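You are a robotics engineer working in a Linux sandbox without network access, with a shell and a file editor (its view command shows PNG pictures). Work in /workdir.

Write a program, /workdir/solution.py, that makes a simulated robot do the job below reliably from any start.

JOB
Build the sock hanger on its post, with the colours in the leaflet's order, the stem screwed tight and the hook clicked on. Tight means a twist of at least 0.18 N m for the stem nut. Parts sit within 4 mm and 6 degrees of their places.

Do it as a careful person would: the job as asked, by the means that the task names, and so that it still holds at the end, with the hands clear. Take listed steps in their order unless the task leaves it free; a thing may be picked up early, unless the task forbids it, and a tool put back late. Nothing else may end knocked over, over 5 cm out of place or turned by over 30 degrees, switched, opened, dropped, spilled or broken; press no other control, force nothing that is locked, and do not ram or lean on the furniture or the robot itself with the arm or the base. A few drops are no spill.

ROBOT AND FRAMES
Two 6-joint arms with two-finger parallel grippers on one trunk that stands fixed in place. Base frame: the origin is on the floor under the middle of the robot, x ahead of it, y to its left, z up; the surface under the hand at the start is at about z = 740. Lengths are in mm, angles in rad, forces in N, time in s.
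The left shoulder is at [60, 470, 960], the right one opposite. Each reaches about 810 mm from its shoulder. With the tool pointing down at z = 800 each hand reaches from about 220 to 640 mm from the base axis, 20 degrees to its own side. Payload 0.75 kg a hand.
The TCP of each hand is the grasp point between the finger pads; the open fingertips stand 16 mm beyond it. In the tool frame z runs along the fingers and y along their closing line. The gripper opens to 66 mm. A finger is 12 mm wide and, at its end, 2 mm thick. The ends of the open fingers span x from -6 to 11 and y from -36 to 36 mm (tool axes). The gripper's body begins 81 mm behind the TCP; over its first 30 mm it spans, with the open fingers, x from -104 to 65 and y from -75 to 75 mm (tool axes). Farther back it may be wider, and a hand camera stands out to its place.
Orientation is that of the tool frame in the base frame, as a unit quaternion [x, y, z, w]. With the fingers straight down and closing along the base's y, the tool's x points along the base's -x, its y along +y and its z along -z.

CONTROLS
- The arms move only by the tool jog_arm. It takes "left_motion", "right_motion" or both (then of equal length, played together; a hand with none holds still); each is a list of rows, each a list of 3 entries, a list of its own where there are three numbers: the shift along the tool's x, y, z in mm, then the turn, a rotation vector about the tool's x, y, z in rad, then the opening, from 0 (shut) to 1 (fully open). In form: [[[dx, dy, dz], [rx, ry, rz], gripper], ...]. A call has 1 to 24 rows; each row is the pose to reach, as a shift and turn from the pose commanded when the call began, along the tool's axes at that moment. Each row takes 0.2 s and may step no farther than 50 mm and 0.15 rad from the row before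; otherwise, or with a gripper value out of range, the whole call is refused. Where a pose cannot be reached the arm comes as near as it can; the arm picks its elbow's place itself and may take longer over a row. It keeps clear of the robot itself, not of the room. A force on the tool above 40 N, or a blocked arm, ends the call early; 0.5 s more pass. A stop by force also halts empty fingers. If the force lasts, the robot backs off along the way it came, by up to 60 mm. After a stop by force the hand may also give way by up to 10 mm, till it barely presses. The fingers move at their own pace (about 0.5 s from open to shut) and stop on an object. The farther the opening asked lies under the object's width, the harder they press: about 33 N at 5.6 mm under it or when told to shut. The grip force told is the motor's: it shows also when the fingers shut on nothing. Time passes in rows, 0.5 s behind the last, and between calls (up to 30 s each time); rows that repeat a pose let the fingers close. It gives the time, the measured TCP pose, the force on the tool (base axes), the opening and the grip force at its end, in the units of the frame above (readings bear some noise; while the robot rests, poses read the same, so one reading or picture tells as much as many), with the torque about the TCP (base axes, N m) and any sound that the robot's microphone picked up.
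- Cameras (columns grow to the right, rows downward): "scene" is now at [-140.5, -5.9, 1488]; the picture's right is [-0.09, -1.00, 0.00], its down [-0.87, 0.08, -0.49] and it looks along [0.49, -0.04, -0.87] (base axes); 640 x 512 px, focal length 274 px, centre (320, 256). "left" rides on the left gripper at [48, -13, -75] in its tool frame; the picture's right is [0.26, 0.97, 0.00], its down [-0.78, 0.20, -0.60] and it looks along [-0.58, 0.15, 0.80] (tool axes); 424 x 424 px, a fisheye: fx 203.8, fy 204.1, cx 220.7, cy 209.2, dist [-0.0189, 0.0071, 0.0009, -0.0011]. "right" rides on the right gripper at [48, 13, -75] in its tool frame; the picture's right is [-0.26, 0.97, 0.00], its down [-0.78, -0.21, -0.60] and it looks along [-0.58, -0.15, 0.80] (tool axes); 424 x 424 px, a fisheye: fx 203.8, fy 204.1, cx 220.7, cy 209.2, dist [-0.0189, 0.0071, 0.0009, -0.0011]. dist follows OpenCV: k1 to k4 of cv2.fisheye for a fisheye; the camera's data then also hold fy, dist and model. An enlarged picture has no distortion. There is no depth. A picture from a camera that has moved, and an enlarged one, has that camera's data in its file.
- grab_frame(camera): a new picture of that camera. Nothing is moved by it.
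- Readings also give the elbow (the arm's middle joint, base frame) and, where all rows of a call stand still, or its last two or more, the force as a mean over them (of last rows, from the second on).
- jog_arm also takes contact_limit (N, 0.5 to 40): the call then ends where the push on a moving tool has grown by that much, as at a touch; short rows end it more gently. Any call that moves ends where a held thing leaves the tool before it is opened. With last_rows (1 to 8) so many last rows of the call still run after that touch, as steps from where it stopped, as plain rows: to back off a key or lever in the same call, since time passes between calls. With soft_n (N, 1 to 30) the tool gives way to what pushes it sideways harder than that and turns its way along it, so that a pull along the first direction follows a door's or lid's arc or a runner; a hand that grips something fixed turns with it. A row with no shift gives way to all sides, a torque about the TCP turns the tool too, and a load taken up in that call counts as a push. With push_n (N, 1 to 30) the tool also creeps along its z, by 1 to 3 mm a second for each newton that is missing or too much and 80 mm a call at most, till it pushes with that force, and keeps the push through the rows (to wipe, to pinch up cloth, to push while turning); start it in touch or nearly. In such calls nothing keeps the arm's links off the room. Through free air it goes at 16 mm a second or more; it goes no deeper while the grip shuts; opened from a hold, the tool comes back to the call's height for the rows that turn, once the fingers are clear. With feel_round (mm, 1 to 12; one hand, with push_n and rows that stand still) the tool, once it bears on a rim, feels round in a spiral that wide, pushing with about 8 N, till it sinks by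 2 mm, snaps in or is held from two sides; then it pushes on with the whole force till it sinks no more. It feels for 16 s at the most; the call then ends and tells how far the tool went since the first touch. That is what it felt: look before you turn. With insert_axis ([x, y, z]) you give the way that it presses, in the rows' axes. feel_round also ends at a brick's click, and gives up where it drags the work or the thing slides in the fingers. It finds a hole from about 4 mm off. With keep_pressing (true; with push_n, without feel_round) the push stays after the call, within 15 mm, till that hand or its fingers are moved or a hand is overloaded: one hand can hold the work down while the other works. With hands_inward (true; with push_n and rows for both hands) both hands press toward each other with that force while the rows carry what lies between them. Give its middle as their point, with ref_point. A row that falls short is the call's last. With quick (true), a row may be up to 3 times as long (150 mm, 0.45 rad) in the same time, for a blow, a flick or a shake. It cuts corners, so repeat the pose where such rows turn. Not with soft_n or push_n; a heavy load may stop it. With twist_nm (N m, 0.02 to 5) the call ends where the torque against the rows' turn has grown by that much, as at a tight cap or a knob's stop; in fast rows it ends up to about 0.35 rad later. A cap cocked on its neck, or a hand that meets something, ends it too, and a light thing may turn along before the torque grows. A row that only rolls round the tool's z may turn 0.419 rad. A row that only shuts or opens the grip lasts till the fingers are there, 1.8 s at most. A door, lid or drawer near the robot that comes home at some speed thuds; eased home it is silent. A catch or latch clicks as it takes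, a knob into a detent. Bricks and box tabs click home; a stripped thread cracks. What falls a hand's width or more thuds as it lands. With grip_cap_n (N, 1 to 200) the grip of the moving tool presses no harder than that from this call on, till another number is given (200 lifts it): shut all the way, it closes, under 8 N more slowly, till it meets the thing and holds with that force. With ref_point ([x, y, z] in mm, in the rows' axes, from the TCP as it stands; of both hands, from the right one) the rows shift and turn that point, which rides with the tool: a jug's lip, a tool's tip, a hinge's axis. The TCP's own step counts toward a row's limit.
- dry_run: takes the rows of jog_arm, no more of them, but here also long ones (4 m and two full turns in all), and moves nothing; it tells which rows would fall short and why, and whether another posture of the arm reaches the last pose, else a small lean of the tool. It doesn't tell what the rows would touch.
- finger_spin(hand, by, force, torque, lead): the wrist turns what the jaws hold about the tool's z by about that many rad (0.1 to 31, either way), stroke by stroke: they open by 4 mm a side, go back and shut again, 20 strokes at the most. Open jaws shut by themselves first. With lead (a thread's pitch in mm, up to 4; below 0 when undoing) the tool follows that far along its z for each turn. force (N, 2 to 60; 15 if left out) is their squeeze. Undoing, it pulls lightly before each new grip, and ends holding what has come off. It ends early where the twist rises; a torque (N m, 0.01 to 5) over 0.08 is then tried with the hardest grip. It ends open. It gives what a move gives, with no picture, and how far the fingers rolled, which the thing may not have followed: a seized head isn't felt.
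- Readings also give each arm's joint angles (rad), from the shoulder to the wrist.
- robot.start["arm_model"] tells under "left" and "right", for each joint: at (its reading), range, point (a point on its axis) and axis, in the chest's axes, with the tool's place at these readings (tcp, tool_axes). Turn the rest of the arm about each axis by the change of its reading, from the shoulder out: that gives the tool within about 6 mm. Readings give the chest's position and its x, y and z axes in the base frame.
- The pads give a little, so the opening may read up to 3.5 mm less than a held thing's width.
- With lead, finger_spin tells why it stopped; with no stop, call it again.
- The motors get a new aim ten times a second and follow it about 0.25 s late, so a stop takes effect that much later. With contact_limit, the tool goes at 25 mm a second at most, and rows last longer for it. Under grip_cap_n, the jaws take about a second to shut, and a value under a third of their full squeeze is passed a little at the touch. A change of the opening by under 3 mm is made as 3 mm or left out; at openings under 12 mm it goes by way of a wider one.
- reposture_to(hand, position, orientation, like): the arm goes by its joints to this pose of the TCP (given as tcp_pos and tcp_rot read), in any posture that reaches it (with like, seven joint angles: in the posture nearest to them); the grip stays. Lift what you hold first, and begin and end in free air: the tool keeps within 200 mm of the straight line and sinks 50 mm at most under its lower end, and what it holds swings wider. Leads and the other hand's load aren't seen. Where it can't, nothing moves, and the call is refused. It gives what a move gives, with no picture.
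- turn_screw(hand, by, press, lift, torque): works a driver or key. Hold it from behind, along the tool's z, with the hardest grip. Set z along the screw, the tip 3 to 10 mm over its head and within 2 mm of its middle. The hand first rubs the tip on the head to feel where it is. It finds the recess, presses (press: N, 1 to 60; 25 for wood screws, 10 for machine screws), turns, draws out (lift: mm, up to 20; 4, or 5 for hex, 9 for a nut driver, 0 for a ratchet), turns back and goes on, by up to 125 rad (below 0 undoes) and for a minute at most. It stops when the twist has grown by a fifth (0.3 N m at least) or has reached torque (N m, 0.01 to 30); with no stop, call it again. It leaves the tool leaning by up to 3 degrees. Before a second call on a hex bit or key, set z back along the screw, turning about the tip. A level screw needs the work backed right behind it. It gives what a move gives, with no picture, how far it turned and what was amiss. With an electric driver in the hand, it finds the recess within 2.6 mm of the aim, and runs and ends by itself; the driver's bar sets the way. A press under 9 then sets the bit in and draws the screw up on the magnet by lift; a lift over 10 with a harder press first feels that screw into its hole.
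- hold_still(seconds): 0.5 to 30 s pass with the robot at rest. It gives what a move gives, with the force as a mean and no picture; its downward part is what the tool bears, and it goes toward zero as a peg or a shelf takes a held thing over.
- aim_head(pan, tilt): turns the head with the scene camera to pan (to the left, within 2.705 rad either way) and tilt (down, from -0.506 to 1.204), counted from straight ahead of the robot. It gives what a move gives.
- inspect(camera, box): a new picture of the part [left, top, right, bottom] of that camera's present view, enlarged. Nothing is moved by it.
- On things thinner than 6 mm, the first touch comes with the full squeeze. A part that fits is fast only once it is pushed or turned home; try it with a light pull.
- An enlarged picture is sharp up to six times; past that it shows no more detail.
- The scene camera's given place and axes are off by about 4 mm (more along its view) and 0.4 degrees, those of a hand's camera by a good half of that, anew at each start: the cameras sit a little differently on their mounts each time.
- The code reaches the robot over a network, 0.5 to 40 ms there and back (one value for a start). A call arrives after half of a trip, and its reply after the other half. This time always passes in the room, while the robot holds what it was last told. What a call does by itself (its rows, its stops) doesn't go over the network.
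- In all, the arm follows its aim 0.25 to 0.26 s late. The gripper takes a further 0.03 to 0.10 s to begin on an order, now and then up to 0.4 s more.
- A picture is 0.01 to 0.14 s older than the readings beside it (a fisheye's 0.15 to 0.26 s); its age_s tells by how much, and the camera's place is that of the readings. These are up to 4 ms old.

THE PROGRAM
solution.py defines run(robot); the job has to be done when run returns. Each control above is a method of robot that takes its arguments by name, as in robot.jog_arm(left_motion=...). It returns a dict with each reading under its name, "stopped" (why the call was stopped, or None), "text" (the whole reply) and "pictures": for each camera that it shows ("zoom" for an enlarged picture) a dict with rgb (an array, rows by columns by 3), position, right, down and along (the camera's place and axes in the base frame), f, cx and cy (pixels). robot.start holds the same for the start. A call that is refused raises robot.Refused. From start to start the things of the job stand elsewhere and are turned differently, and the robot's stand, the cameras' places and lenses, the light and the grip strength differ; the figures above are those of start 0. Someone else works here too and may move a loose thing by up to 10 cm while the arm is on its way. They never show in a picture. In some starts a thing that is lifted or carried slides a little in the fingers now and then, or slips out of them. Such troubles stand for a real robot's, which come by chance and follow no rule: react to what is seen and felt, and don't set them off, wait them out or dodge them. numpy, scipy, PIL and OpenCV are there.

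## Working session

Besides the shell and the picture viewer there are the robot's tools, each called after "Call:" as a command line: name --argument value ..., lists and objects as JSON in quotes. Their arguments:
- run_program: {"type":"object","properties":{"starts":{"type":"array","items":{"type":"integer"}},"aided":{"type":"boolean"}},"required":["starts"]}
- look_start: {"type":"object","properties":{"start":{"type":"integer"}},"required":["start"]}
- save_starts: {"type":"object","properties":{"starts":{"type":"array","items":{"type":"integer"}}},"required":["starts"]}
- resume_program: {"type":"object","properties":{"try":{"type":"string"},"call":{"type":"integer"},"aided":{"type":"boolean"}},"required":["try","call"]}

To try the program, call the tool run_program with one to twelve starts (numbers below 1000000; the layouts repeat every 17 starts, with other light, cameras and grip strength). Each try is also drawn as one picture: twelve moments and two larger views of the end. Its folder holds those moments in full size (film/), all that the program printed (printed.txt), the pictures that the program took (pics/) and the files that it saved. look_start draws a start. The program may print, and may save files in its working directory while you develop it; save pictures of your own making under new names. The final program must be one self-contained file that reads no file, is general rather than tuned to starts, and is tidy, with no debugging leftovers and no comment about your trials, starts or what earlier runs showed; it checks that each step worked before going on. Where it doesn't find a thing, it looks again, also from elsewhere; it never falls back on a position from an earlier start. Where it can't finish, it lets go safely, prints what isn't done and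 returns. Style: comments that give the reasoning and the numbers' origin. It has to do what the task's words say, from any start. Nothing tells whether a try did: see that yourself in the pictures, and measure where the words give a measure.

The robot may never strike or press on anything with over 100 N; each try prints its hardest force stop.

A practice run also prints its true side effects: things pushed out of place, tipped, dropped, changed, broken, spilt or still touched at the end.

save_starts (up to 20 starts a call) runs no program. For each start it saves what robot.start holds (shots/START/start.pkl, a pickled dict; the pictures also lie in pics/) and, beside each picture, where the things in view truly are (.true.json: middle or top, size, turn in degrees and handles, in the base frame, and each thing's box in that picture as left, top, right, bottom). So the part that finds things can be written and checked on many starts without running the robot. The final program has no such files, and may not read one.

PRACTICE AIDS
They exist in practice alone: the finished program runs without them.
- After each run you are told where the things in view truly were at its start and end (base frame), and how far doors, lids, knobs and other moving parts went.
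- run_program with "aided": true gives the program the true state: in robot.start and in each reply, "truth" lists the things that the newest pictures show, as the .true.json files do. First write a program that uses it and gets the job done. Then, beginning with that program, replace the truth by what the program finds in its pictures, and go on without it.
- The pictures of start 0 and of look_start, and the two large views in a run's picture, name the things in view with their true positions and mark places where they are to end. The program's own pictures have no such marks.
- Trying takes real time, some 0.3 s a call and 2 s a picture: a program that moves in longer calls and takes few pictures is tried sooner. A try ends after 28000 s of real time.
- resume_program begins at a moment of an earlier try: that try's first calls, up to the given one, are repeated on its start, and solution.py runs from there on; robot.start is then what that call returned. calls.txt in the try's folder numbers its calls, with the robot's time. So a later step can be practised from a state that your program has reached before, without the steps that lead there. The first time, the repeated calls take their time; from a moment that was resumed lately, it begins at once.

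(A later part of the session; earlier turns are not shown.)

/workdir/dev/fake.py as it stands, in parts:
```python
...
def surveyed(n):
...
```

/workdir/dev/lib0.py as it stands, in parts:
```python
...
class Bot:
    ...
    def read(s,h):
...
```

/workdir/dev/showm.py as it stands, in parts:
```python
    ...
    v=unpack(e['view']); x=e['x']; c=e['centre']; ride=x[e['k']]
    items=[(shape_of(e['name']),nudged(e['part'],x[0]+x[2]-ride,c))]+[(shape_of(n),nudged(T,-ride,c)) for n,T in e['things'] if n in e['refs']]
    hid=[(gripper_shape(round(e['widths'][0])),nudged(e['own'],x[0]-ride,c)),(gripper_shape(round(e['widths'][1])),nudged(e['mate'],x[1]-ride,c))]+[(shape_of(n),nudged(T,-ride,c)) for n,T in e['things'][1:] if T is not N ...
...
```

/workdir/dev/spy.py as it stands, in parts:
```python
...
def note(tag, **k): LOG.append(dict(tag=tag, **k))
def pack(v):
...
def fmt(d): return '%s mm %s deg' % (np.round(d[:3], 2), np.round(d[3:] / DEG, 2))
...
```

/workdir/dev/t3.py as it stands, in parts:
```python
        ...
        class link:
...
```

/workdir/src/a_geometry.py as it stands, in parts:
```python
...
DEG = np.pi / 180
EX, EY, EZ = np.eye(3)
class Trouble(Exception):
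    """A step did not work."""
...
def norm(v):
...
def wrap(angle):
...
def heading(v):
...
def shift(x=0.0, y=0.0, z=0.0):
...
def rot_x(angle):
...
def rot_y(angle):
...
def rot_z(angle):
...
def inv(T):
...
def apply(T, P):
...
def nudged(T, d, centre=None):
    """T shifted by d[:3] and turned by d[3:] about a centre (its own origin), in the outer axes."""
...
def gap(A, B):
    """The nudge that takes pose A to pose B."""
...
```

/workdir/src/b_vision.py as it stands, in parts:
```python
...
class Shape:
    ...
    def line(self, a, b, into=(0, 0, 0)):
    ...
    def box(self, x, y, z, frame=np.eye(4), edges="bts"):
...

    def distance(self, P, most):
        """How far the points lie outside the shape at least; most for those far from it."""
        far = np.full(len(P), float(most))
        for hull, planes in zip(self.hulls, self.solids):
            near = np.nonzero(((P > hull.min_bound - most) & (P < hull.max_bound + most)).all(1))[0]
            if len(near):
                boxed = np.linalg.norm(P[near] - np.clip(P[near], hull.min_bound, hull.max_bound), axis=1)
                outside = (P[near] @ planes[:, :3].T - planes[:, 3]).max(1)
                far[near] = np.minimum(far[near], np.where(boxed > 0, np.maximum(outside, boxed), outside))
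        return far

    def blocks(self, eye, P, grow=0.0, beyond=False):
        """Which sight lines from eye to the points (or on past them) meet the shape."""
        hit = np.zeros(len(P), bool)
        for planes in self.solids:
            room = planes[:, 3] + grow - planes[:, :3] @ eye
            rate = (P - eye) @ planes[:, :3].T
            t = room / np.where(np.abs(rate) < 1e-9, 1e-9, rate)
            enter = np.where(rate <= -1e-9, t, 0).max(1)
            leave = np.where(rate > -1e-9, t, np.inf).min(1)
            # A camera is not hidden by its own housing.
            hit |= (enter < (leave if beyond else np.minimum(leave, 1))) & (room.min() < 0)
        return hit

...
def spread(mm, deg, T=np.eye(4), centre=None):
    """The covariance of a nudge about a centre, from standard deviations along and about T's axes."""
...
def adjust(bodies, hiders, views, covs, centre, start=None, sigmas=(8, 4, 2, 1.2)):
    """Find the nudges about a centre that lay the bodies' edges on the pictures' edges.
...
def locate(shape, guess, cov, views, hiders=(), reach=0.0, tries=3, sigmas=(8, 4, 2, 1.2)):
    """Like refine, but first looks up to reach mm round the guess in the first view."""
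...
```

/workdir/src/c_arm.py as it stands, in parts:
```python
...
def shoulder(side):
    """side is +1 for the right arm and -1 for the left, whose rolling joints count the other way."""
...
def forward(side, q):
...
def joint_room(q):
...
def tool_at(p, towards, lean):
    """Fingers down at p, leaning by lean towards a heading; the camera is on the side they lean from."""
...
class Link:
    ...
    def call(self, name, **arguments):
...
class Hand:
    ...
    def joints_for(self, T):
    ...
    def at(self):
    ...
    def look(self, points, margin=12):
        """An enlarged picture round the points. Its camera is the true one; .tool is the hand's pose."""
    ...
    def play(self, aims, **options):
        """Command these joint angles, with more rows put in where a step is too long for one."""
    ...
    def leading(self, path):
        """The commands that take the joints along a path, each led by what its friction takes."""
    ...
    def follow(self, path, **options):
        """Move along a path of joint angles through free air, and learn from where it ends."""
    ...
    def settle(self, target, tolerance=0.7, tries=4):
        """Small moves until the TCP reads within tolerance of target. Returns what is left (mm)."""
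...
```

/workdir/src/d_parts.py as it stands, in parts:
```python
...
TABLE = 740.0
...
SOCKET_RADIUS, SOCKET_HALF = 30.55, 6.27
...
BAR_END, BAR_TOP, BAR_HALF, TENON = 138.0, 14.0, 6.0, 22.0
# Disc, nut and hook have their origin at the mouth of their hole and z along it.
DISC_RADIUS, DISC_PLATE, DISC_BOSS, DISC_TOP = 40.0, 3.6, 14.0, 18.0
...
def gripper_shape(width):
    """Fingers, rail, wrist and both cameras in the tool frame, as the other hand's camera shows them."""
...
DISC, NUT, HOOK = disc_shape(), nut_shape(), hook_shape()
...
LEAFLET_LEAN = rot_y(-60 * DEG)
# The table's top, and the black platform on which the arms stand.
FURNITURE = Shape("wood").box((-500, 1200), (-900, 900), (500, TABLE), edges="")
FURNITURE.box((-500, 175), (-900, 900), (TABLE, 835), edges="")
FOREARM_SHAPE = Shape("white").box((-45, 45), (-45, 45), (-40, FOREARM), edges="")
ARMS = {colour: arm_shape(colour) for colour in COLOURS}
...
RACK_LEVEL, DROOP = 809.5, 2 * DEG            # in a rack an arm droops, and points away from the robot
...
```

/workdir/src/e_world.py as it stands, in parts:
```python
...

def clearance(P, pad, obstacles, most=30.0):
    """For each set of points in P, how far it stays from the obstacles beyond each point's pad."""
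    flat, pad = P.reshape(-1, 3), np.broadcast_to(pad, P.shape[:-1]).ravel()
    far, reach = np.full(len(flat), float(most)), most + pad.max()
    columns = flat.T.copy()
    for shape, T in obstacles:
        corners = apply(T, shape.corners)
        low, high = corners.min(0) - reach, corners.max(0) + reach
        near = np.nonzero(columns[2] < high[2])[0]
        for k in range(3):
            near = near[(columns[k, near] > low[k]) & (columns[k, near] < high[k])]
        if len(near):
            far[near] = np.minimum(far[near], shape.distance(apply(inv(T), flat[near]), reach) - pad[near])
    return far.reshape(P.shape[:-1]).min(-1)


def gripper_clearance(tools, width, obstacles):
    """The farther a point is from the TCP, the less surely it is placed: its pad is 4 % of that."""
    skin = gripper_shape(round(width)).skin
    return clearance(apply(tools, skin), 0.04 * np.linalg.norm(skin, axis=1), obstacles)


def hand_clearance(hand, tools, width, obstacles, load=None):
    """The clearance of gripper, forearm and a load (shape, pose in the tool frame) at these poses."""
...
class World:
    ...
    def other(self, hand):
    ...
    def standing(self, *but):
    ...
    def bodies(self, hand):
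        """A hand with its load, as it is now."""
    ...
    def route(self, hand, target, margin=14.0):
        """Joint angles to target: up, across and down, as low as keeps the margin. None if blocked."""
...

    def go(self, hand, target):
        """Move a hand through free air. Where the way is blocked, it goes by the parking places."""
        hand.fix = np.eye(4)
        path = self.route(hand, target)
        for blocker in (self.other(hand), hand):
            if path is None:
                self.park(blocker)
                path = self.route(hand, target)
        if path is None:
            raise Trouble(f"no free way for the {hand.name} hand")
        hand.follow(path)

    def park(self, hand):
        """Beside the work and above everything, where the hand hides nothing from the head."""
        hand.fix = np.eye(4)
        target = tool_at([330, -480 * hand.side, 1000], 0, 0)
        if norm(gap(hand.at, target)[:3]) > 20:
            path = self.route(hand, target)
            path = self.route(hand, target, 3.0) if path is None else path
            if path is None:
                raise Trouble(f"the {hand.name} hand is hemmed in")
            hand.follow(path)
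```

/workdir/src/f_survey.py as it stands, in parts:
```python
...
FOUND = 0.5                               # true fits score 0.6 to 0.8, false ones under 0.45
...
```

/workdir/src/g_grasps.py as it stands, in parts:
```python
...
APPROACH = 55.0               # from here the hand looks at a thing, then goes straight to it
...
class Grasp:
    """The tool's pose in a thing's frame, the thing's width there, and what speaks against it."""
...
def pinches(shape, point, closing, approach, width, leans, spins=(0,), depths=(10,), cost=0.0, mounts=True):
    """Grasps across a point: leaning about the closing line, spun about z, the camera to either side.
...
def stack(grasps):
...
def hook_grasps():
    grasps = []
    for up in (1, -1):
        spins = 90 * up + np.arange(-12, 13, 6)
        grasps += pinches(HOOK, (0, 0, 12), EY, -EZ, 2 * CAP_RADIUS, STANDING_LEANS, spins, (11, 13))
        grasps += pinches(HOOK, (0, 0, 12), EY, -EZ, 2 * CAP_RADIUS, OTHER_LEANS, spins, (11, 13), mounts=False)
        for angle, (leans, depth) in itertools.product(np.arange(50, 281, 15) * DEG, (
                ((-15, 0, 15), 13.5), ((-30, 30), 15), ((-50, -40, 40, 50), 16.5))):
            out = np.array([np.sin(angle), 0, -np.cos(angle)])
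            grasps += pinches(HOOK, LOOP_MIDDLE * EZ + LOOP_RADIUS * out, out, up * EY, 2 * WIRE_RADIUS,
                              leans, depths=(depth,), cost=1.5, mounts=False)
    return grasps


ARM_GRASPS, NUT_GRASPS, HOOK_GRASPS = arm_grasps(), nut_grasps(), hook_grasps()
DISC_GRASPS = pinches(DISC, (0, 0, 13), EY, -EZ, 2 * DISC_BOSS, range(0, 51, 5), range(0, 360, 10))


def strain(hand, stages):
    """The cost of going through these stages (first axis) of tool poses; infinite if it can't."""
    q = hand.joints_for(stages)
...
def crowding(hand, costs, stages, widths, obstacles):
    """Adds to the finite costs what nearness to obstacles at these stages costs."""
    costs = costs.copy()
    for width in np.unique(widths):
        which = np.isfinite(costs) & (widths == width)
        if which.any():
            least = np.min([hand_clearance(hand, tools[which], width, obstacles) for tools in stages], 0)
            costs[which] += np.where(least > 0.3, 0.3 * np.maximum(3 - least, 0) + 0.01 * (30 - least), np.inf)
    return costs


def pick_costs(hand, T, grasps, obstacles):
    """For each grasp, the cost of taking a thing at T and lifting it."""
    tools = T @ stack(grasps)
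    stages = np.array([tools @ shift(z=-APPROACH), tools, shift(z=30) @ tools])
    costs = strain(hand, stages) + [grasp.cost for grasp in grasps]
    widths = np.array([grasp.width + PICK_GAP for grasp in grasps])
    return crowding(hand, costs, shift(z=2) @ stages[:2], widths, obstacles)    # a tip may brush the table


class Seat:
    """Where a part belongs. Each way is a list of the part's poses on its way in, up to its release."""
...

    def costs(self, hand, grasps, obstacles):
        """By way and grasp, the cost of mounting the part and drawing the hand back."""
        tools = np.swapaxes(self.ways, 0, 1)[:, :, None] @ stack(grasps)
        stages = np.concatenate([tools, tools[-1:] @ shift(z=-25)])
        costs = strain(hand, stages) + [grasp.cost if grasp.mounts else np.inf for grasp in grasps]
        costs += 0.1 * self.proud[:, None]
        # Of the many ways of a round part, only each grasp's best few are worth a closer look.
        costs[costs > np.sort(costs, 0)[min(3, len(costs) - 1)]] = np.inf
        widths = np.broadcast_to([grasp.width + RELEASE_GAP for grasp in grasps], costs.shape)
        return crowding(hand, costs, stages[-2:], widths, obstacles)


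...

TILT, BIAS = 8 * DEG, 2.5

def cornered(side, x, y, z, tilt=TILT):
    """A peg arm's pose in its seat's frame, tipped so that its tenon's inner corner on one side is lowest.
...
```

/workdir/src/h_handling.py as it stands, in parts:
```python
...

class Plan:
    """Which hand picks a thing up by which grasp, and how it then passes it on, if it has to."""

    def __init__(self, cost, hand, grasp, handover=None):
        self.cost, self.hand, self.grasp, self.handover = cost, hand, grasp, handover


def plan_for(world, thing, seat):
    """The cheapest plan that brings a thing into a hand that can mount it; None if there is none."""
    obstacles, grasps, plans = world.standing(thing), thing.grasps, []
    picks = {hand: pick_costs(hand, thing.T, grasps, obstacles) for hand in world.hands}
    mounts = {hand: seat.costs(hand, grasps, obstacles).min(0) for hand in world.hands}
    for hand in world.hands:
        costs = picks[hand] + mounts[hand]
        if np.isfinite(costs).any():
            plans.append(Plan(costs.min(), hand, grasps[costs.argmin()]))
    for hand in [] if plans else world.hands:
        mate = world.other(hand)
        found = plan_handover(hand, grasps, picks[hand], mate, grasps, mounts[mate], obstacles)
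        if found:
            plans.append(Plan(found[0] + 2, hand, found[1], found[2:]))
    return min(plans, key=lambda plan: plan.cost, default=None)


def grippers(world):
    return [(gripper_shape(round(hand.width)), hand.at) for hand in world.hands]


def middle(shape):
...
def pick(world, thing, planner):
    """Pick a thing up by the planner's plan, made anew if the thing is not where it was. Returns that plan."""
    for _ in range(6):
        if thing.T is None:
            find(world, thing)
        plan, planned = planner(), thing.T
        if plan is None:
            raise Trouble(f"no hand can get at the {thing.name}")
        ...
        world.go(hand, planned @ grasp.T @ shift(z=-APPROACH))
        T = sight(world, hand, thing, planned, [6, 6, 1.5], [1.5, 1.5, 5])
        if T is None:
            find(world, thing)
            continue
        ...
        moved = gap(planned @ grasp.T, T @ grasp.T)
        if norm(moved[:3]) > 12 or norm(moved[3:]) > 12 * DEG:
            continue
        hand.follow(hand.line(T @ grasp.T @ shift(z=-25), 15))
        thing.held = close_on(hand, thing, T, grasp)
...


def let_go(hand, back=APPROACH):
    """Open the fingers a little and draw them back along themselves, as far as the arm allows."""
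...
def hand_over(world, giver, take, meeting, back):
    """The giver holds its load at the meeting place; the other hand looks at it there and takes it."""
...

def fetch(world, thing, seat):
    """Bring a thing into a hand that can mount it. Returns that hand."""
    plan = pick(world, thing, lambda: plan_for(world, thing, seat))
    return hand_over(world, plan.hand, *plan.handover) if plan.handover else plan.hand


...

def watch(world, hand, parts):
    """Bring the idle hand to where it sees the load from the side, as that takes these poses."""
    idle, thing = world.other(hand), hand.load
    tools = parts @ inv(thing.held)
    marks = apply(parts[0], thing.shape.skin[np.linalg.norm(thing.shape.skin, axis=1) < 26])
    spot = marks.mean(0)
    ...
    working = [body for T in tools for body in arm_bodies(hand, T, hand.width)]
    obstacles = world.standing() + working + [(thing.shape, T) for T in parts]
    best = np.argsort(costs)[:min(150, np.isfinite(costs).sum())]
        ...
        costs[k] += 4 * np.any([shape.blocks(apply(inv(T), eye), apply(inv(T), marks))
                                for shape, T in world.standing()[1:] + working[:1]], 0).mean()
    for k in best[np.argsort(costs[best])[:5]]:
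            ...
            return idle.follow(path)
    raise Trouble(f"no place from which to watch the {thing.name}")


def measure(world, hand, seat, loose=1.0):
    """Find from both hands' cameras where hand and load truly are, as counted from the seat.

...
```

```bash
cd /workdir && python3 - <<'E'
s=open('src/g_grasps.py').read()
s=s.replace("""    return crowding(hand, costs, shift(z=2) @ stages[:2], widths, obstacles)    # a tip may brush the table""",
"""    # A fingertip may brush the table: the soft arm gives way by a few millimetres at 2 N.
    obstacles = [(shape, shift(z=-4 * (shape is FURNITURE)) @ at) for shape, at in obstacles]
    return crowding(hand, costs, stages[:2], widths, obstacles)""")
s=s.replace("0.3 * np.maximum(3 - least, 0)","0.2 * np.maximum(5 - least, 0)")
s=s.replace("((-50, -40, 40, 50), 16.5)","((-55, -42, 42, 55), 16.5)")
s=s.replace("""DISC_GRASPS = pinches(DISC, (0, 0, 13), EY, -EZ, 2 * DISC_BOSS, range(0, 51, 5), range(0, 360, 10))
""","""DISC_GRASPS = pinches(DISC, (0, 0, 13), EY, -EZ, 2 * DISC_BOSS, range(0, 51, 5), range(0, 360, 10))
# Shut fingers whose lowest edge rests on a bar, over its tenon.
POKES = [Grasp(tool_at([1, 0, BAR_TOP], spin * DEG, lean * DEG) @ shift(-8, 0, -16), 0, lean / 100, False)
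         for spin in range(0, 360, 15) for lean in range(0, 51, 10)]
""")
a=s.index('TILT, BIAS')
s=s[:a]+'''def cornered(side, inset, z, tilt=8 * DEG):
    """A peg arm's pose in its seat's frame, tipped so that its tenon's inner corner on one side is lowest.

    That corner lies inset from both walls of the socket's corner, and z above the hub's top.
    """
    place = shift(inset - SOCKET_HALF, side * (SOCKET_HALF - inset), z)
    return place @ rot_y(-tilt) @ rot_x(-side * tilt) @ shift(BAR_HALF, -side * BAR_HALF, TENON)


def arm_seat(world, angle):
    """The tenon has 0.5 mm of play and no chamfer, and the arm is placed to about 1 mm.

    So it goes in corner first: that corner dips into the socket well clear of the walls, is drawn
    into the socket's corner, and is set upright against both walls. Fingers that would meet the
    hub's boss let go with the tenon half in.
    """
    ways = [[cornered(side, 2.5, 14), cornered(side, 2.5, 3), cornered(side, 2.5, -6), cornered(side, -4, -6),
             cornered(side, -4, -6, 0), cornered(side, -1, -12, 0), shift(z=proud)]
            for side in (1, -1) for proud in (0, 10)]
    return Seat(world.hub.T @ rot_z(angle) @ shift(SOCKET_RADIUS), ways, [world.hub])


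def peg_seat(base, level, top, references):
    """A seat on a round peg of the base that reaches from level to top; the part may be turned any way."""
    ways = [[rot_z(spin) @ shift(z=z) for z in (top - level + 12, top - level + 3, 0)]
            for spin in np.arange(0, 360, 10) * DEG]
    return Seat(base @ shift(z=level), ways, references)
'''
s=s.replace("""    def costs(self, hand, grasps, obstacles):
        \"\"\"By way and grasp, the cost of mounting the part and drawing the hand back.\"\"\"
        tools = np.swapaxes(self.ways, 0, 1)[:, :, None] @ stack(grasps)
        stages = np.concatenate([tools, tools[-1:] @ shift(z=-25)])
        costs = strain(hand, stages) + [grasp.cost if grasp.mounts else np.inf for grasp in grasps]
        costs += 0.1 * self.proud[:, None]
""","""    def costs(self, hand, grasps, obstacles):
        \"\"\"By way and grasp, the cost of mounting the part and drawing the hand back.\"\"\"
        tools = np.swapaxes(self.ways, 0, 1)[:, :, None] @ stack(grasps)
        stages = np.concatenate([tools, tools[-1:] @ shift(z=-25)])
        costs = 0.1 * self.proud[:, None] + [grasp.cost if grasp.mounts else np.inf for grasp in grasps]
        possible = np.isfinite(costs) & (hand.room(tools[0]) > 0)
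        costs[~possible] = np.inf
        costs[possible] += strain(hand, stages[:, possible])
""")
open('src/g_grasps.py','w').write(s)

s=open('src/d_parts.py').read()
s=s.replace("""# The table's top, and the black platform on which the arms stand.""","""# The table's top, the black platform and the arms' feet on it.""")
s=s.replace("""FOREARM_SHAPE =""","""FURNITURE.box((-40, 140), (395, 545), (835, 1000), edges="").box((-40, 140), (-545, -395), (835, 1000), edges="")
FOREARM_SHAPE =""")
open('src/d_parts.py','w').write(s)

s=open('src/h_handling.py').read()
s=s.replace('''def plan_for(world, thing, seat):
    """The cheapest plan that brings a thing into a hand that can mount it; None if there is none."""
    obstacles, grasps, plans = world.standing(thing), thing.grasps, []
    picks = {hand: pick_costs(hand, thing.T, grasps, obstacles) for hand in world.hands}
    mounts = {hand: seat.costs(hand, grasps, obstacles).min(0) for hand in world.hands}
''','''def plan_for(world, thing, seat, coming=()):
    """The cheapest plan that brings a thing into a hand that can mount it; None if there is none.

    coming are obstacles that are not there yet. Only a peg arm is long enough to change hands.
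    """
    obstacles, grasps, plans = world.standing(thing) + list(coming), thing.grasps, []
    picks = {hand: pick_costs(hand, thing.T, grasps, obstacles) for hand in world.hands}
    mounts = {hand: seat.costs(hand, grasps, obstacles).min(0) for hand in world.hands}
''').replace("    for hand in [] if plans else world.hands:","    for hand in world.hands if not plans and thing in world.arms else ():")
s=s.replace('''class Plan:
    """Which hand picks a thing up by which grasp, and how it then passes it on, if it has to."""

    def __init__(self, cost, hand, grasp, handover=None):
        self.cost, self.hand, self.grasp, self.handover = cost, hand, grasp, handover
''','''class Plan:
    """Which hand picks a thing up by which grasp, and how it then passes it on or where it lays it."""

    def __init__(self, cost, hand, grasp, handover=None, spot=None):
        self.cost, self.hand, self.grasp, self.handover, self.spot = cost, hand, grasp, handover, spot
''')
s=s.replace('''def grippers(world):''','''def plan_relay(world, thing, seat, coming=()):
    """The plan to lay a thing on a free spot from where the same hand can later take it to its seat.

    Failing that, a spot where it is at least easy to pick up again will do.
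    """
    now, plans = world.standing(thing), []
    later, centre = now + list(coming), apply(thing.T, middle(thing.shape))
    flat = shift(-centre[0], -centre[1], TABLE + 1 - apply(thing.T, thing.shape.corners)[:, 2].min()) @ thing.T
    spots = np.array(list(itertools.product(range(280, 680, 25), range(-575, 576, 25), [TABLE + 12])), float)
    room = clearance(spots[:, None], 0, later[1:], 130)
    free = (room > 70) & (np.linalg.norm((spots - seat.T[:3, 3])[:, :2], axis=1) > STAR_RADIUS + 75)
    for hand in world.hands:
        picks = pick_costs(hand, thing.T, thing.grasps, now)
        best = np.argsort(picks)[:min(60, np.isfinite(picks).sum())]
        if not len(best):
            continue
        mounts = seat.costs(hand, thing.grasps, later).min(0)
        able = np.isfinite(mounts)
        # A lying part is best taken from its upper end, so that end should point at the shoulder.
        out = spots[free] - shoulder(hand.side)
        offs = np.array([0] if thing.shape is DISC else [0, 30, -30, 60, -60, 90, -90]) * DEG
        turns = heading(out)[:, None] + offs - heading(centre - shoulder(hand.side) if thing.shape is DISC
                                                       else -thing.T[:3, 2])
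        effort = (np.linalg.norm(spots[free] - centre, axis=1) / 600 + (130 - room[free]) / 40)[:, None]
        effort = effort + np.abs(offs) / 2 + np.abs(wrap(turns)) / 4
        tried = 0
        for i, j in zip(*np.unravel_index(np.argsort(effort, None), effort.shape)):
            T = shift(*spots[free][i, :2]) @ rot_z(turns[i, j]) @ flat
            lays = picks[best] + pick_costs(hand, T, [thing.grasps[k] for k in best], now)
            if np.isfinite(lays).any():
                again = pick_costs(hand, T, thing.grasps, later)
                cost = lays.min() + effort[i, j] + 2 * min((again + mounts)[able].min(initial=np.inf), again.min() + 5)
                plans.append(Plan(cost, hand, thing.grasps[best[lays.argmin()]], spot=T))
                tried += 1
                if tried >= 12 and min(plan.cost for plan in plans) < 10 or tried == 60:
                    break
    return min(plans, key=lambda plan: plan.cost, default=None)


def grippers(world):''')
s=s.replace('''        T = sight(world, hand, thing, planned, [6, 6, 1.5], [1.5, 1.5, 5])
''','''        # What lies on the table may lie partly on the board, 8 mm higher.
        T = sight(world, hand, thing, planned, *(([6, 6, 2], [1.5, 1.5, 4]) if thing.racked else ([6, 6, 4], [5, 5, 6])))
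''')
s=s.replace('''        if norm(moved[:3]) > 12 or norm(moved[3:]) > 12 * DEG:
            continue
''','''        if (norm(moved[:3]) > 15 or norm(moved[3:]) > 12 * DEG
                or np.isinf(pick_costs(hand, T, [grasp], world.standing(thing))[0])):
            continue
''')
s=s.replace('''def fetch(world, thing, seat):
    """Bring a thing into a hand that can mount it. Returns that hand."""
    plan = pick(world, thing, lambda: plan_for(world, thing, seat))
    return hand_over(world, plan.hand, *plan.handover) if plan.handover else plan.hand
''','''def lay_down(world, hand, T):
    """Set the load down at T, which is a millimetre above the table."""
    thing = hand.load
    target = T @ inv(thing.held)
    world.go(hand, shift(z=30) @ target)
    hand.follow(hand.line(shift(z=-1.5) @ target, 6))
    let_go(hand)
    thing.T = shift(z=-1) @ T


def fetch(world, thing, seat):
    """Bring a thing into a hand that can mount it, laying it down anew on the way if need be."""
    for _ in range(4):
        plan = pick(world, thing, lambda: plan_for(world, thing, seat) or plan_relay(world, thing, seat))
        if plan.spot is None:
            return hand_over(world, plan.hand, *plan.handover) if plan.handover else plan.hand
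        lay_down(world, plan.hand, plan.spot)
    raise Trouble(f"the {thing.name} cannot be taken so that it can be mounted")


def clear_away(world, thing, seat):
    """Move a loose part that would be hard to get at under or beside the finished star."""
    star = [(ARMS["blue"], arm_seat(world, k * 45 * DEG).T) for k in range(8)]
    away = norm((apply(thing.T, middle(thing.shape)) - seat.T[:3, 3])[:2])
    if away < STAR_RADIUS + 130:
        later = plan_for(world, thing, seat, star) if away > STAR_RADIUS + 40 else None
        if (later is None or later.cost > 1.5) and plan_relay(world, thing, seat, star):
            plan = pick(world, thing, lambda: plan_relay(world, thing, seat, star))
            lay_down(world, plan.hand, plan.spot)
''')
a=s.index('def measure(')
s=s[:a]+'''def measure(world, hand, thing, seat):
    """Find from both hands' cameras where they and a part truly are, as counted from its seat.

    A part in the fingers can slide along them and tip about their closing line; one that was let
    go in its seat may stand too high. Returns whether the cameras found part and seat.
    """
    idle, held, centre, base = world.other(hand), thing is hand.load, seat.T[:3, 3], seat.references[0]
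    world.link.call("hold_still", seconds=0.5)            # the pictures are up to 0.26 s old
    part = hand.at @ thing.held if held else thing.T
    skin, top = thing.shape.skin, base.shape.skin[base.shape.skin[:, 2] > -1]
    views = [eye.look(np.vstack([apply(part, skin[np.linalg.norm(skin, axis=1) < span]), apply(base.T, top)]), 8)
             for eye, span in ((hand, 42), (idle, 95))]
    others = world.standing(thing, *seat.references)[1:]
    own, mate = [(gripper_shape(round(eye.width)), eye.at) for eye in (hand, idle)]
    covs = [spread(3, 1.2), spread(3, 1.2), spread([2, 0.7, 2], [0.7, 3, 0.7], hand.at @ shift(z=10), centre)
            if held else spread([0.7, 0.7, 4], [1, 2, 2], part, centre)]
    start = np.zeros((3, 6))
    for k, view in enumerate(views):
        hiders = world.standing(thing, base)[1:] + [own, mate, (thing.shape, part)]
        seen = locate(base.shape, base.T, covs[k], [view], hiders, 8, 2)
        start[k] = -gap(shift(*centre), seen.T @ inv(base.T) @ shift(*centre)) * (seen.score > 0.35)
    x, H, shares, counts = adjust(
        [(thing.shape, part, [int(held), 0, 1])] + [(ref.shape, ref.T, [0, 0, 0]) for ref in seat.references],
        [(*own, [1, 0, 0]), (*mate, [0, 1, 0])] + [(*body, [0, 0, 0]) for body in others],
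        list(zip(views, ([1, 0, 0], [0, 1, 0]))), covs, centre, start, (16, 8, 4, 2, 1.2))
    for k, view in enumerate(views):  # DEV
        note('measure', view=pack(view), x=x, held=held, part=part, centre=centre, name=thing.name, k=k, own=own[1], mate=mate[1], widths=(hand.width, idle.width), things=[(t.name, t.T) for t in world.things if t is not thing], refs=[r.name for r in seat.references])  # DEV
    say('measure', shares.ravel(), counts.ravel().astype(int), 'tool', fmt(x[0]), 'part', fmt(x[2]))  # DEV
    if min(shares[0].max(), shares[1:].max()) < FOUND:
        return False
    if held:
        thing.held = inv(hand.at) @ nudged(part, x[2], centre)
    else:
        thing.T = nudged(part, x[2], centre)
    for eye, nudge in ((hand, x[0]), (idle, x[1])):
        eye.fix = nudged(eye.fix, nudge, centre)
    return True
'''
s=s.replace('''def watch(world, hand, parts):
    """Bring the idle hand to where it sees the load from the side, as that takes these poses."""
    idle, thing = world.other(hand), hand.load
    tools = parts @ inv(thing.held)
''','''def watch(world, hand, thing, parts, tools):
    """Bring the idle hand to where it sees a thing from the side, as it and the tool take these poses."""
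    idle = world.other(hand)
''').replace("obstacles = world.standing() + working + [(thing.shape, T) for T in parts]","obstacles = world.standing() + working + [(thing.shape, T) for T in parts]").replace("for shape, T in world.standing()[1:] + working[:1]]","for shape, T in world.standing(thing)[1:] + working[:1]]")
open('src/h_handling.py','w').write(s)
s=open('src/d_parts.py').read()
s=s.replace("# Disc, nut and hook have","STAR_RADIUS = SOCKET_RADIUS + BAR_END\n# Disc, nut and hook have")
open('src/d_parts.py','w').write(s)
E
sed -i "s/nudged(e\['part'\],x\[0\]+x\[2\]-ride,c)/nudged(e['part'],x[0]*e.get('held',1)+x[2]-ride,c)/" dev/showm.py
cat > src/i_mounting.py <<'E'


# ---------------------------------------------------------------------------
# Mounting the parts
# ---------------------------------------------------------------------------

def height(seat, T):
    return float((inv(seat.T) @ T)[2, 3])


def present(world, hand, seat, way=None):
    """Hold the load over its seat, with the other hand watching. Returns the way in."""
    thing = hand.load
    if way is None:
        way = seat.ways[seat.costs(hand, [hand.grasp], world.standing())[:, 0].argmin()]
    tools = way @ inv(thing.held)
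    world.go(hand, tools[0])
    watch(world, hand, thing, way[[0, -1]], np.array([tools[0], tools[-1], tools[-1] @ shift(z=-APPROACH)]))
    return way


def take_aim(world, hand, seat, part):
    """Measure and correct until the load hangs at this pose, just clear of its seat."""
    thing = hand.load
    for _ in range(4):
        if not measure(world, hand, thing, seat):
            raise Trouble(f"the cameras do not find the {thing.name} over its seat")
        target = part @ inv(thing.held)
        off = norm(gap(hand.at @ thing.held, part)[:3])
        if off > 3:
            hand.follow(hand.line(target, 6))
        hand.settle(target, 0.6)
        if off < 3:
            break


def press(hand, start, *tools):
    """Go through these poses in touch with the work. The arm is soft: 3 mm too far presses with 2 N."""
    path = [hand.line(T, 2, before) for before, T in zip((start,) + tools, tools)]
    stopped = hand.play(hand.leading(np.vstack(path))[0])
    if stopped:
        raise Trouble(f"the {hand.name} arm was stopped: {stopped}")


def mount_arm(world, hand, seat):
    arm, way = hand.load, present(world, hand, seat)
    for _ in range(5):
        take_aim(world, hand, seat, way[1])
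        press(hand, *way[1:-1] @ inv(arm.held))
        say('  deep', fmt(gap(np.eye(4), inv(seat.T) @ hand.at @ arm.held)))  # DEV
        if measure(world, hand, arm, seat) and height(seat, hand.at @ arm.held) < TENON - 6:
            break
        hand.follow(hand.line(way[0] @ inv(arm.held), 6))
    else:
        raise Trouble(f"the {arm.name} does not go into its socket")
    press(hand, hand.at, shift(z=-4) @ way[-1] @ inv(arm.held))
    arm.T, arm.mounted = seat.T @ shift(z=max(0.0, height(seat, hand.at @ arm.held))) @ rot_y(DROOP), True
    let_go(hand)
    press_home(world, hand, arm, seat)


def press_home(world, hand, arm, seat):
    """A bar that stands proud would hold the disc up: press it down with shut fingertips."""
    for overshoot in (6, 10, 16, None):
        seen = measure(world, hand, arm, seat)
        say('  seated', seen, fmt(gap(np.eye(4), inv(seat.T) @ arm.T)))  # DEV
        if seen and height(seat, arm.T) < 1.2:
            return
        costs = [pick_costs(h, seat.T, POKES, world.standing(arm)) + 0.5 * (h is not hand) for h in world.hands]
        h, k = np.unravel_index(np.argmin(costs), np.shape(costs))
        if overshoot is None or np.isinf(costs[h][k]):
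            break
        hand, home = world.hands[h], seat.T @ POKES[k].T
        above = shift(z=height(seat, arm.T) + 12) @ home
        world.park(world.other(hand))
        hand.opening = 0
        world.go(hand, above)
        watch(world, hand, arm, arm.T[None], np.array([above, home]))
        measure(world, hand, arm, seat)
        hand.settle(above, 1.0)
        press(hand, above, shift(z=-overshoot) @ home)
        hand.follow(hand.line(above @ shift(z=-25), 10))
    raise Trouble(f"the {arm.name} is not seated in its socket")


def mount_pair(world, colour, angle):
    """Both arms of a colour, each into the socket that is the easier to bring it to."""
    arms = [arm for arm in world.arms if arm.shape is ARMS[colour]]
    seats = [arm_seat(world, angle + turn) for turn in (0, np.pi)]

    def cost(order):
        plans = [plan_for(world, arm, seat) for arm, seat in zip(arms, order)]
        return sum(plan.cost if plan else 100 for plan in plans)

    for arm, seat in zip(arms, min((seats, seats[::-1]), key=cost)):
        mount_arm(world, fetch(world, arm, seat), seat)
E
cat > dev/kin.py <<'E'
exec(open('/workdir/dev/fake.py').read())
# kinematic stand-in: moves succeed exactly, cameras confirm the belief
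VERBOSE=False; ROWS=[0]
def say(*a):
    if VERBOSE: print('   ',*a)
def _put(h,q):
    r=h.link.reply=dict(h.link.reply); T=forward(h.side,q); r[h.name+'_joint angles']=np.insert(q,2,0); r[h.name+'_tcp_pos']=T[:3,3]; r[h.name+'_tcp_rot']=Rotation.from_matrix(T[:3,:3]).as_quat()
    r[h.name+'_grip_width']=h.opening if h.opening>0 else getattr(h,'on',0)
def _follow(h,path,**o):
    path=np.array(path); ROWS[0]+=len(path)+4
    if joint_room(path).min()<-0.12: print('      ROOM',h.name,joint_room(path).min(),path[joint_room(path).argmin()])
    _put(h,path[-1])
Hand.follow=_follow
Hand.play=lambda h,aims,**o:_follow(h,aims)
Hand.leading=lambda h,path:(path,0)
Hand.settle=lambda h,T,*a:_put(h,h.joints_for(T))
def _grip(h,o,rows=1,**k): h.opening=o; _put(h,h.joints)
Hand.grip=_grip
def sight(world,hand,thing,T,*a): return T
def measure(*a): return True
_close=close_on
def close_on(hand,thing,T,grasp): hand.on=grasp.width-1; r=_close(hand,thing,T,grasp); hand.on=0 if r is None else hand.on; return r
E
cat > dev/k1.py <<'E'
exec(open('/workdir/dev/kin.py').read())
import traceback
VERBOSE=len(sys.argv)>2
for n in eval(sys.argv[1]):
    W=surveyed(n); t=time.time(); ROWS[0]=0
    try:
        for h in W.hands: W.park(h)
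        seats={W.disc:peg_seat(W.hub.T,14.4,48,[]),W.nut:peg_seat(W.hub.T,32.4,48,[]),W.hook:peg_seat(W.hub.T,84.4,98.4,[])}
        for p,s in seats.items(): T=p.T; clear_away(W,p,s); (T is not p.T) and print('  ',n,p.name,'->',apply(p.T,middle(p.shape))[:2].round(),'%.0fs'%(time.time()-t))
        for c,a in [('blue', 90.0), ('green', 135.0), ('yellow', 0.0), ('pink', 45.0)]: mount_pair(W,c,a*DEG)
        for p,s in seats.items():
            h=fetch(W,p,s); way=present(W,h,s); h.follow(h.line(way[-1]@inv(p.held))); p.T=way[-1]; p.mounted=True; let_go(h)
        print(n,'ok rows',ROWS[0],'%.0fs'%(time.time()-t))
    except Trouble as e: print(n,'TROUBLE',e,'%.0fs'%(time.time()-t))
E
export OMP_NUM_THREADS=1 OPENBLAS_NUM_THREADS=1; timeout 560 python3 dev/k1.py '[9]' v
```

```text
    plan blue peg arm right x3/+0t 1.5 
    close right width 11.0 [ 0. -0.  0.] mm [0. 0. 0.] deg
    watch [  0  15 200 -90] 3.1
      deep [-1.27 -1.27 10.  ] mm [-0. -0.  0.] deg
      seated True [0. 0. 0.] mm [0. 2. 0.] deg
    plan blue peg arm left x3/-40t 2.0 
    close left width 11.0 [ 0.  0. -0.] mm [ 0.  0. -0.] deg
    watch [  0  15 200   0] 2.8
      deep [-1.27  1.27 10.  ] mm [0. 0. 0.] deg
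      seated True [ 0. -0.  0.] mm [-0.  2.  0.] deg
    plan green peg arm right x3/+0t 2.5 
    close right width 11.0 [0. 0. 0.] mm [-0. -0. -0.] deg
    watch [255  15 200  90] 3.2
      deep [-1.27 -1.27 10.  ] mm [ 0. -0. -0.] deg
      seated True [0. 0. 0.] mm [ 0.  2. -0.] deg
    plan green peg arm left x3/-30o 2.1 
    close left width 11.0 [ 0. -0.  0.] mm [ 0. -0.  0.] deg
9 TROUBLE no place from which to watch the green peg arm 12s
```

```bash
cd /workdir && python3 - <<'E'
s=open('src/h_handling.py').read()
s=s.replace("""    raise Trouble(f"no place from which""","""    say('nowatch', np.isfinite(costs).sum(), len(best), idle.at[:3, 3], hand.at[:3, 3], choices[best[:8]].tolist(), hand_clearance(idle, idle.at[None], idle.width, world.standing()), hand_clearance(idle, idle.at[None], idle.width, world.bodies(hand)))  # DEV
    raise Trouble(f"no place from which""")
open('src/h_handling.py','w').write(s)
E
export OMP_NUM_THREADS=1 OPENBLAS_NUM_THREADS=1; timeout 560 python3 dev/k1.py '[9]' v | tail -2
```

```text
    nowatch 320 111 [505.45 -75.69 876.74] [458.93 -24.84 879.58] [[60, 25, 200, 90], [75, 25, 200, -90], [75, 15, 200, -90], [75, 25, 200, 90], [60, 25, 240, 90], [75, 35, 200, 90], [75, 25, 240, -90], [60, 15, 200, 0]] [22.69] [-26.68]
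9 TROUBLE no place from which to watch the green peg arm 12s
```

```bash
cd /workdir && python3 - <<'E'
s=open('src/e_world.py').read()
a=s.index('    def go(self'); b=s.index('    def park(')
s=s[:a]+'''    def go(self, hand, target):
        """Move a hand through free air. The other hand, if it is empty, gets out of the way."""
        hand.fix, mate = np.eye(4), self.other(hand)
        ahead, load = np.array([target, target @ shift(z=55)]), hand.load and (hand.load.shape, hand.load.held)
        if mate.load is None and hand_clearance(hand, ahead, hand.opening, self.bodies(mate), load).min() < 25:
            self.park(mate)
        path = self.route(hand, target)
        for blocker in (mate, hand) if mate.load is None else (hand,):
            if path is None:
                self.park(blocker)
                path = self.route(hand, target)
        if path is None:
            raise Trouble(f"no free way for the {hand.name} hand")
        hand.follow(path)

'''+s[b:]
open('src/e_world.py','w').write(s)
E
export OMP_NUM_THREADS=1 OPENBLAS_NUM_THREADS=1; (timeout 570 python3 dev/k1.py 'range(0,17,2)' > /tmp/ka.txt 2>&1 &) ; timeout 570 python3 dev/k1.py 'range(1,17,2)' > /tmp/kb.txt 2>&1; sleep 5; cat /tmp/ka.txt /tmp/kb.txt
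```

```text
   1 stem nut -> [ 280. -175.] 28s
   1 hook -> [ 630. -525.] 35s
1 TROUBLE the green peg arm is not seated in its socket 52s
   3 disc -> [280.  50.] 43s
   3 hook -> [ 605. -525.] 53s
3 TROUBLE the green peg arm is not seated in its socket 82s
   5 disc -> [655. 325.] 26s
   5 hook -> [280. -50.] 35s
5 TROUBLE the blue peg arm is not seated in its socket 52s
   7 disc -> [655. 325.] 37s
   7 stem nut -> [ 605. -475.] 49s
7 TROUBLE the green peg arm is not seated in its socket 70s
9 TROUBLE the yellow peg arm is not seated in its socket 23s
   11 hook -> [ 555. -425.] 27s
11 TROUBLE the green peg arm is not seated in its socket 46s
   13 disc -> [605. 325.] 36s
   13 stem nut -> [ 630. -475.] 49s
13 TROUBLE no place from which to watch the blue peg arm 58s
   15 stem nut -> [ 280. -175.] 15s
15 TROUBLE the green peg arm is not seated in its socket 35s
```

```bash
cd /workdir && cat /tmp/ka.txt; pkill -f k1.py; python3 - <<'E'
s=open('dev/kin.py').read()
s=s.replace("def measure(*a): return True","""def measure(world,hand,thing,seat):
    if thing is not hand.load and hand.opening==0 and thing in world.arms: thing.T=seat.T@rot_y(DROOP); say('poked by',hand.name)
    return True""")
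open('dev/kin.py','w').write(s)
E
export OMP_NUM_THREADS=1 OPENBLAS_NUM_THREADS=1; timeout 570 python3 -m cProfile -o /tmp/p.out dev/k1.py '[3]' ; python3 -c "
import pstats;pstats.Stats('/tmp/p.out').sort_stats('cumtime').print_stats(28)" | cut -c1-140 | tail -32
```

```text
   3 disc -> [280.  50.] 41s
   3 hook -> [ 605. -525.] 51s
3 ok rows 2329 130s

   ncalls  tottime  percall  cumtime  percall filename:lineno(function)
    521/1    0.006    0.000  132.884  132.884 {built-in method builtins.exec}
        1    0.000    0.000  132.884  132.884 dev/k1.py:1(<module>)
     2423    0.155    0.000  112.946    0.047 /workdir/src/e_world.py:37(gripper_clearance)
     4542   24.024    0.005  112.008    0.025 /workdir/src/e_world.py:21(clearance)
     1768    0.021    0.000   84.648    0.048 /workdir/src/e_world.py:43(hand_clearance)
    10281   33.028    0.003   77.495    0.008 /workdir/src/b_vision.py:103(distance)
      324    0.030    0.000   77.413    0.239 /workdir/src/g_grasps.py:93(crowding)
       27    0.009    0.000   62.013    2.297 /workdir/src/h_handling.py:14(plan_for)
        4    0.000    0.000   57.457   14.364 /workdir/src/i_mounting.py:86(mount_pair)
       13    0.001    0.000   56.045    4.311 /workdir/src/h_handling.py:108(pick)
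        3    0.000    0.000   50.783   16.928 /workdir/src/h_handling.py:187(clear_away)
        4    0.010    0.002   50.171   12.543 /workdir/src/h_handling.py:34(plan_relay)
       71    0.111    0.002   45.676    0.643 /workdir/src/g_grasps.py:123(costs)
   652594   45.467    0.000   45.467    0.000 {method 'reduce' of 'numpy.ufunc' objects}
       18    0.319    0.018   34.035    1.891 /workdir/src/g_grasps.py:140(plan_handover)
      253    0.031    0.000   32.879    0.130 /workdir/src/g_grasps.py:104(pick_costs)
18391/18231    0.003    0.000   32.504    0.002 {built-in method builtins.min}
        8    0.000    0.000   32.501    4.063 /workdir/src/i_mounting.py:91(cost)
       11    0.000    0.000   31.404    2.855 /workdir/src/h_handling.py:177(fetch)
       11    0.000    0.000   29.512    2.683 /workdir/src/h_handling.py:180(<lambda>)
        2    0.000    0.000   25.438   12.719 /workdir/src/h_handling.py:194(<lambda>)
    39905    0.043    0.000   19.740    0.000 {method 'all' of 'numpy.ndarray' objects}
   235219    0.115    0.000   19.195    0.000 {method 'max' of 'numpy.ndarray' objects}
        8    0.000    0.000   12.206    1.526 /workdir/src/i_mounting.py:45(mount_arm)
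       11    0.000    0.000   12.000    1.091 /workdir/src/i_mounting.py:11(present)
       15    0.093    0.006   11.942    0.796 /workdir/src/h_handling.py:202(watch)
```

```bash
cd /workdir && python3 - <<'E'
s=open('src/b_vision.py').read()
a=s.index('    def distance('); b=s.index('    def blocks(')
s=s[:a]+'''    def distance(self, P, most):
        """How far the points (a column each) lie outside the shape at least; most for those far from it."""
        far = np.full(P.shape[1], most, np.float32)
        for hull, planes in zip(self.hulls, self.solids):
            low, high = np.float32([hull.min_bound, hull.max_bound])[..., None]
            boxed = np.sqrt((np.maximum(np.maximum(low - P, P - high), 0) ** 2).sum(0))
            near = np.nonzero(boxed < far)[0]
            outside = (np.float32(planes[:, :3]) @ P[:, near] - np.float32(planes[:, 3:])).max(0)
            far[near] = np.minimum(far[near], np.where(boxed[near] > 0, np.maximum(outside, boxed[near]), outside))
        return far

'''+s[b:]
open('src/b_vision.py','w').write(s)
s=open('src/e_world.py').read()
a=s.index('def clearance('); b=s.index('def gripper_clearance')
s=s[:a]+'''def clearance(P, pad, obstacles, most=30.0):
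    """For each set of points in P, how far it stays from the obstacles beyond each point's pad."""
    flat, pad = np.float32(P.reshape(-1, 3).T, order="C"), np.broadcast_to(pad, P.shape[:-1]).ravel()
    far, reach = np.full(len(pad), float(most)), most + pad.max()
    for shape, T in obstacles:
        corners, back = apply(T, shape.corners), np.float32(inv(T))
        low, high = np.float32([corners.min(0) - reach, corners.max(0) + reach])[..., None]
        near = np.nonzero(((flat > low) & (flat < high)).all(0))[0]
        if len(near):
            far[near] = np.minimum(far[near], shape.distance(back[:3, :3] @ flat[:, near] + back[:3, 3:], reach) - pad[near])
    return far.reshape(P.shape[:-1]).min(-1)


'''+s[b:]
s=s.replace('np.float32(P.reshape(-1, 3).T, order="C")','np.array(P.reshape(-1, 3).T, np.float32, order="C")')
open('src/e_world.py','w').write(s)
s=open('src/g_grasps.py').read()
s=s.replace('''    costs = costs.copy()
    for width in np.unique(widths):
        which = np.isfinite(costs) & (widths == width)
        if which.any():
            least = np.min([hand_clearance(hand, tools[which], width, obstacles) for tools in stages], 0)
            costs[which] += np.where(least > 0.3, 0.2 * np.maximum(5 - least, 0) + 0.01 * (30 - least), np.inf)
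    return costs
''','''    least = np.where(np.isfinite(costs), 30.0, 0)
    for width, tools in itertools.product(np.unique(widths), stages):
        which = (least > 0.3) & (widths == width)
        if which.any():
            least[which] = np.minimum(least[which], hand_clearance(hand, tools[which], width, obstacles))
    return costs + np.where(least > 0.3, 0.2 * np.maximum(5 - least, 0) + 0.01 * (30 - least), np.inf)
''').replace("return crowding(hand, costs, stages[:2], widths, obstacles)","return crowding(hand, costs, stages[1::-1], widths, obstacles)")
s=s.replace("np.sort(costs, 0)[min(3, len(costs) - 1)]] = np.inf","np.sort(costs, 0)[min(3, len(costs) - 1)]] = np.inf")
s=s.replace("range(0, 51, 5), range(0, 360, 10))","range(0, 51, 10), range(0, 360, 12))")
open('src/g_grasps.py','w').write(s)
E
cat > dev/t8.py <<'E'
exec(open('/workdir/dev/fake.py').read())
S=gripper_shape(26).skin; r=np.linalg.norm(S,axis=1); print(len(S),np.histogram(r,[0,25,75,175,300])[0],[len(x.skin) for x in (ARMS['blue'],DISC,NUT,HOOK)])
E
python3 dev/t8.py
export OMP_NUM_THREADS=1 OPENBLAS_NUM_THREADS=1; timeout 570 python3 -m cProfile -o /tmp/p.out dev/k1.py '[3]' ; python3 -c "
import pstats;pstats.Stats('/tmp/p.out').sort_stats('tottime').print_stats(8)" | cut -c1-140 | tail -12
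```

```text
1363 [300 444 582  37] [479, 896, 537, 411]
   3 disc -> [280.  75.] 6s
   3 hook -> [ 605. -525.] 10s
3 ok rows 2351 43s

   ncalls  tottime  percall  cumtime  percall filename:lineno(function)
     4456    8.519    0.002   23.038    0.005 /workdir/src/e_world.py:21(clearance)
     9701    8.231    0.001    9.549    0.001 /workdir/src/b_vision.py:103(distance)
   764226    6.951    0.000    6.951    0.000 {method 'reduce' of 'numpy.ufunc' objects}
    36041    4.361    0.000    8.690    0.000 /workdir/src/b_vision.py:114(blocks)
   174585    3.125    0.000    3.419    0.000 /workdir/src/a_geometry.py:80(apply)
     8991    1.016    0.000    1.459    0.000 /workdir/src/c_arm.py:139(offsets)
     5117    0.967    0.000    2.253    0.000 /workdir/src/c_arm.py:39(inverse)
   132827    0.952    0.000    0.952    0.000 {method 'nonzero' of 'numpy.ndarray' objects}
```

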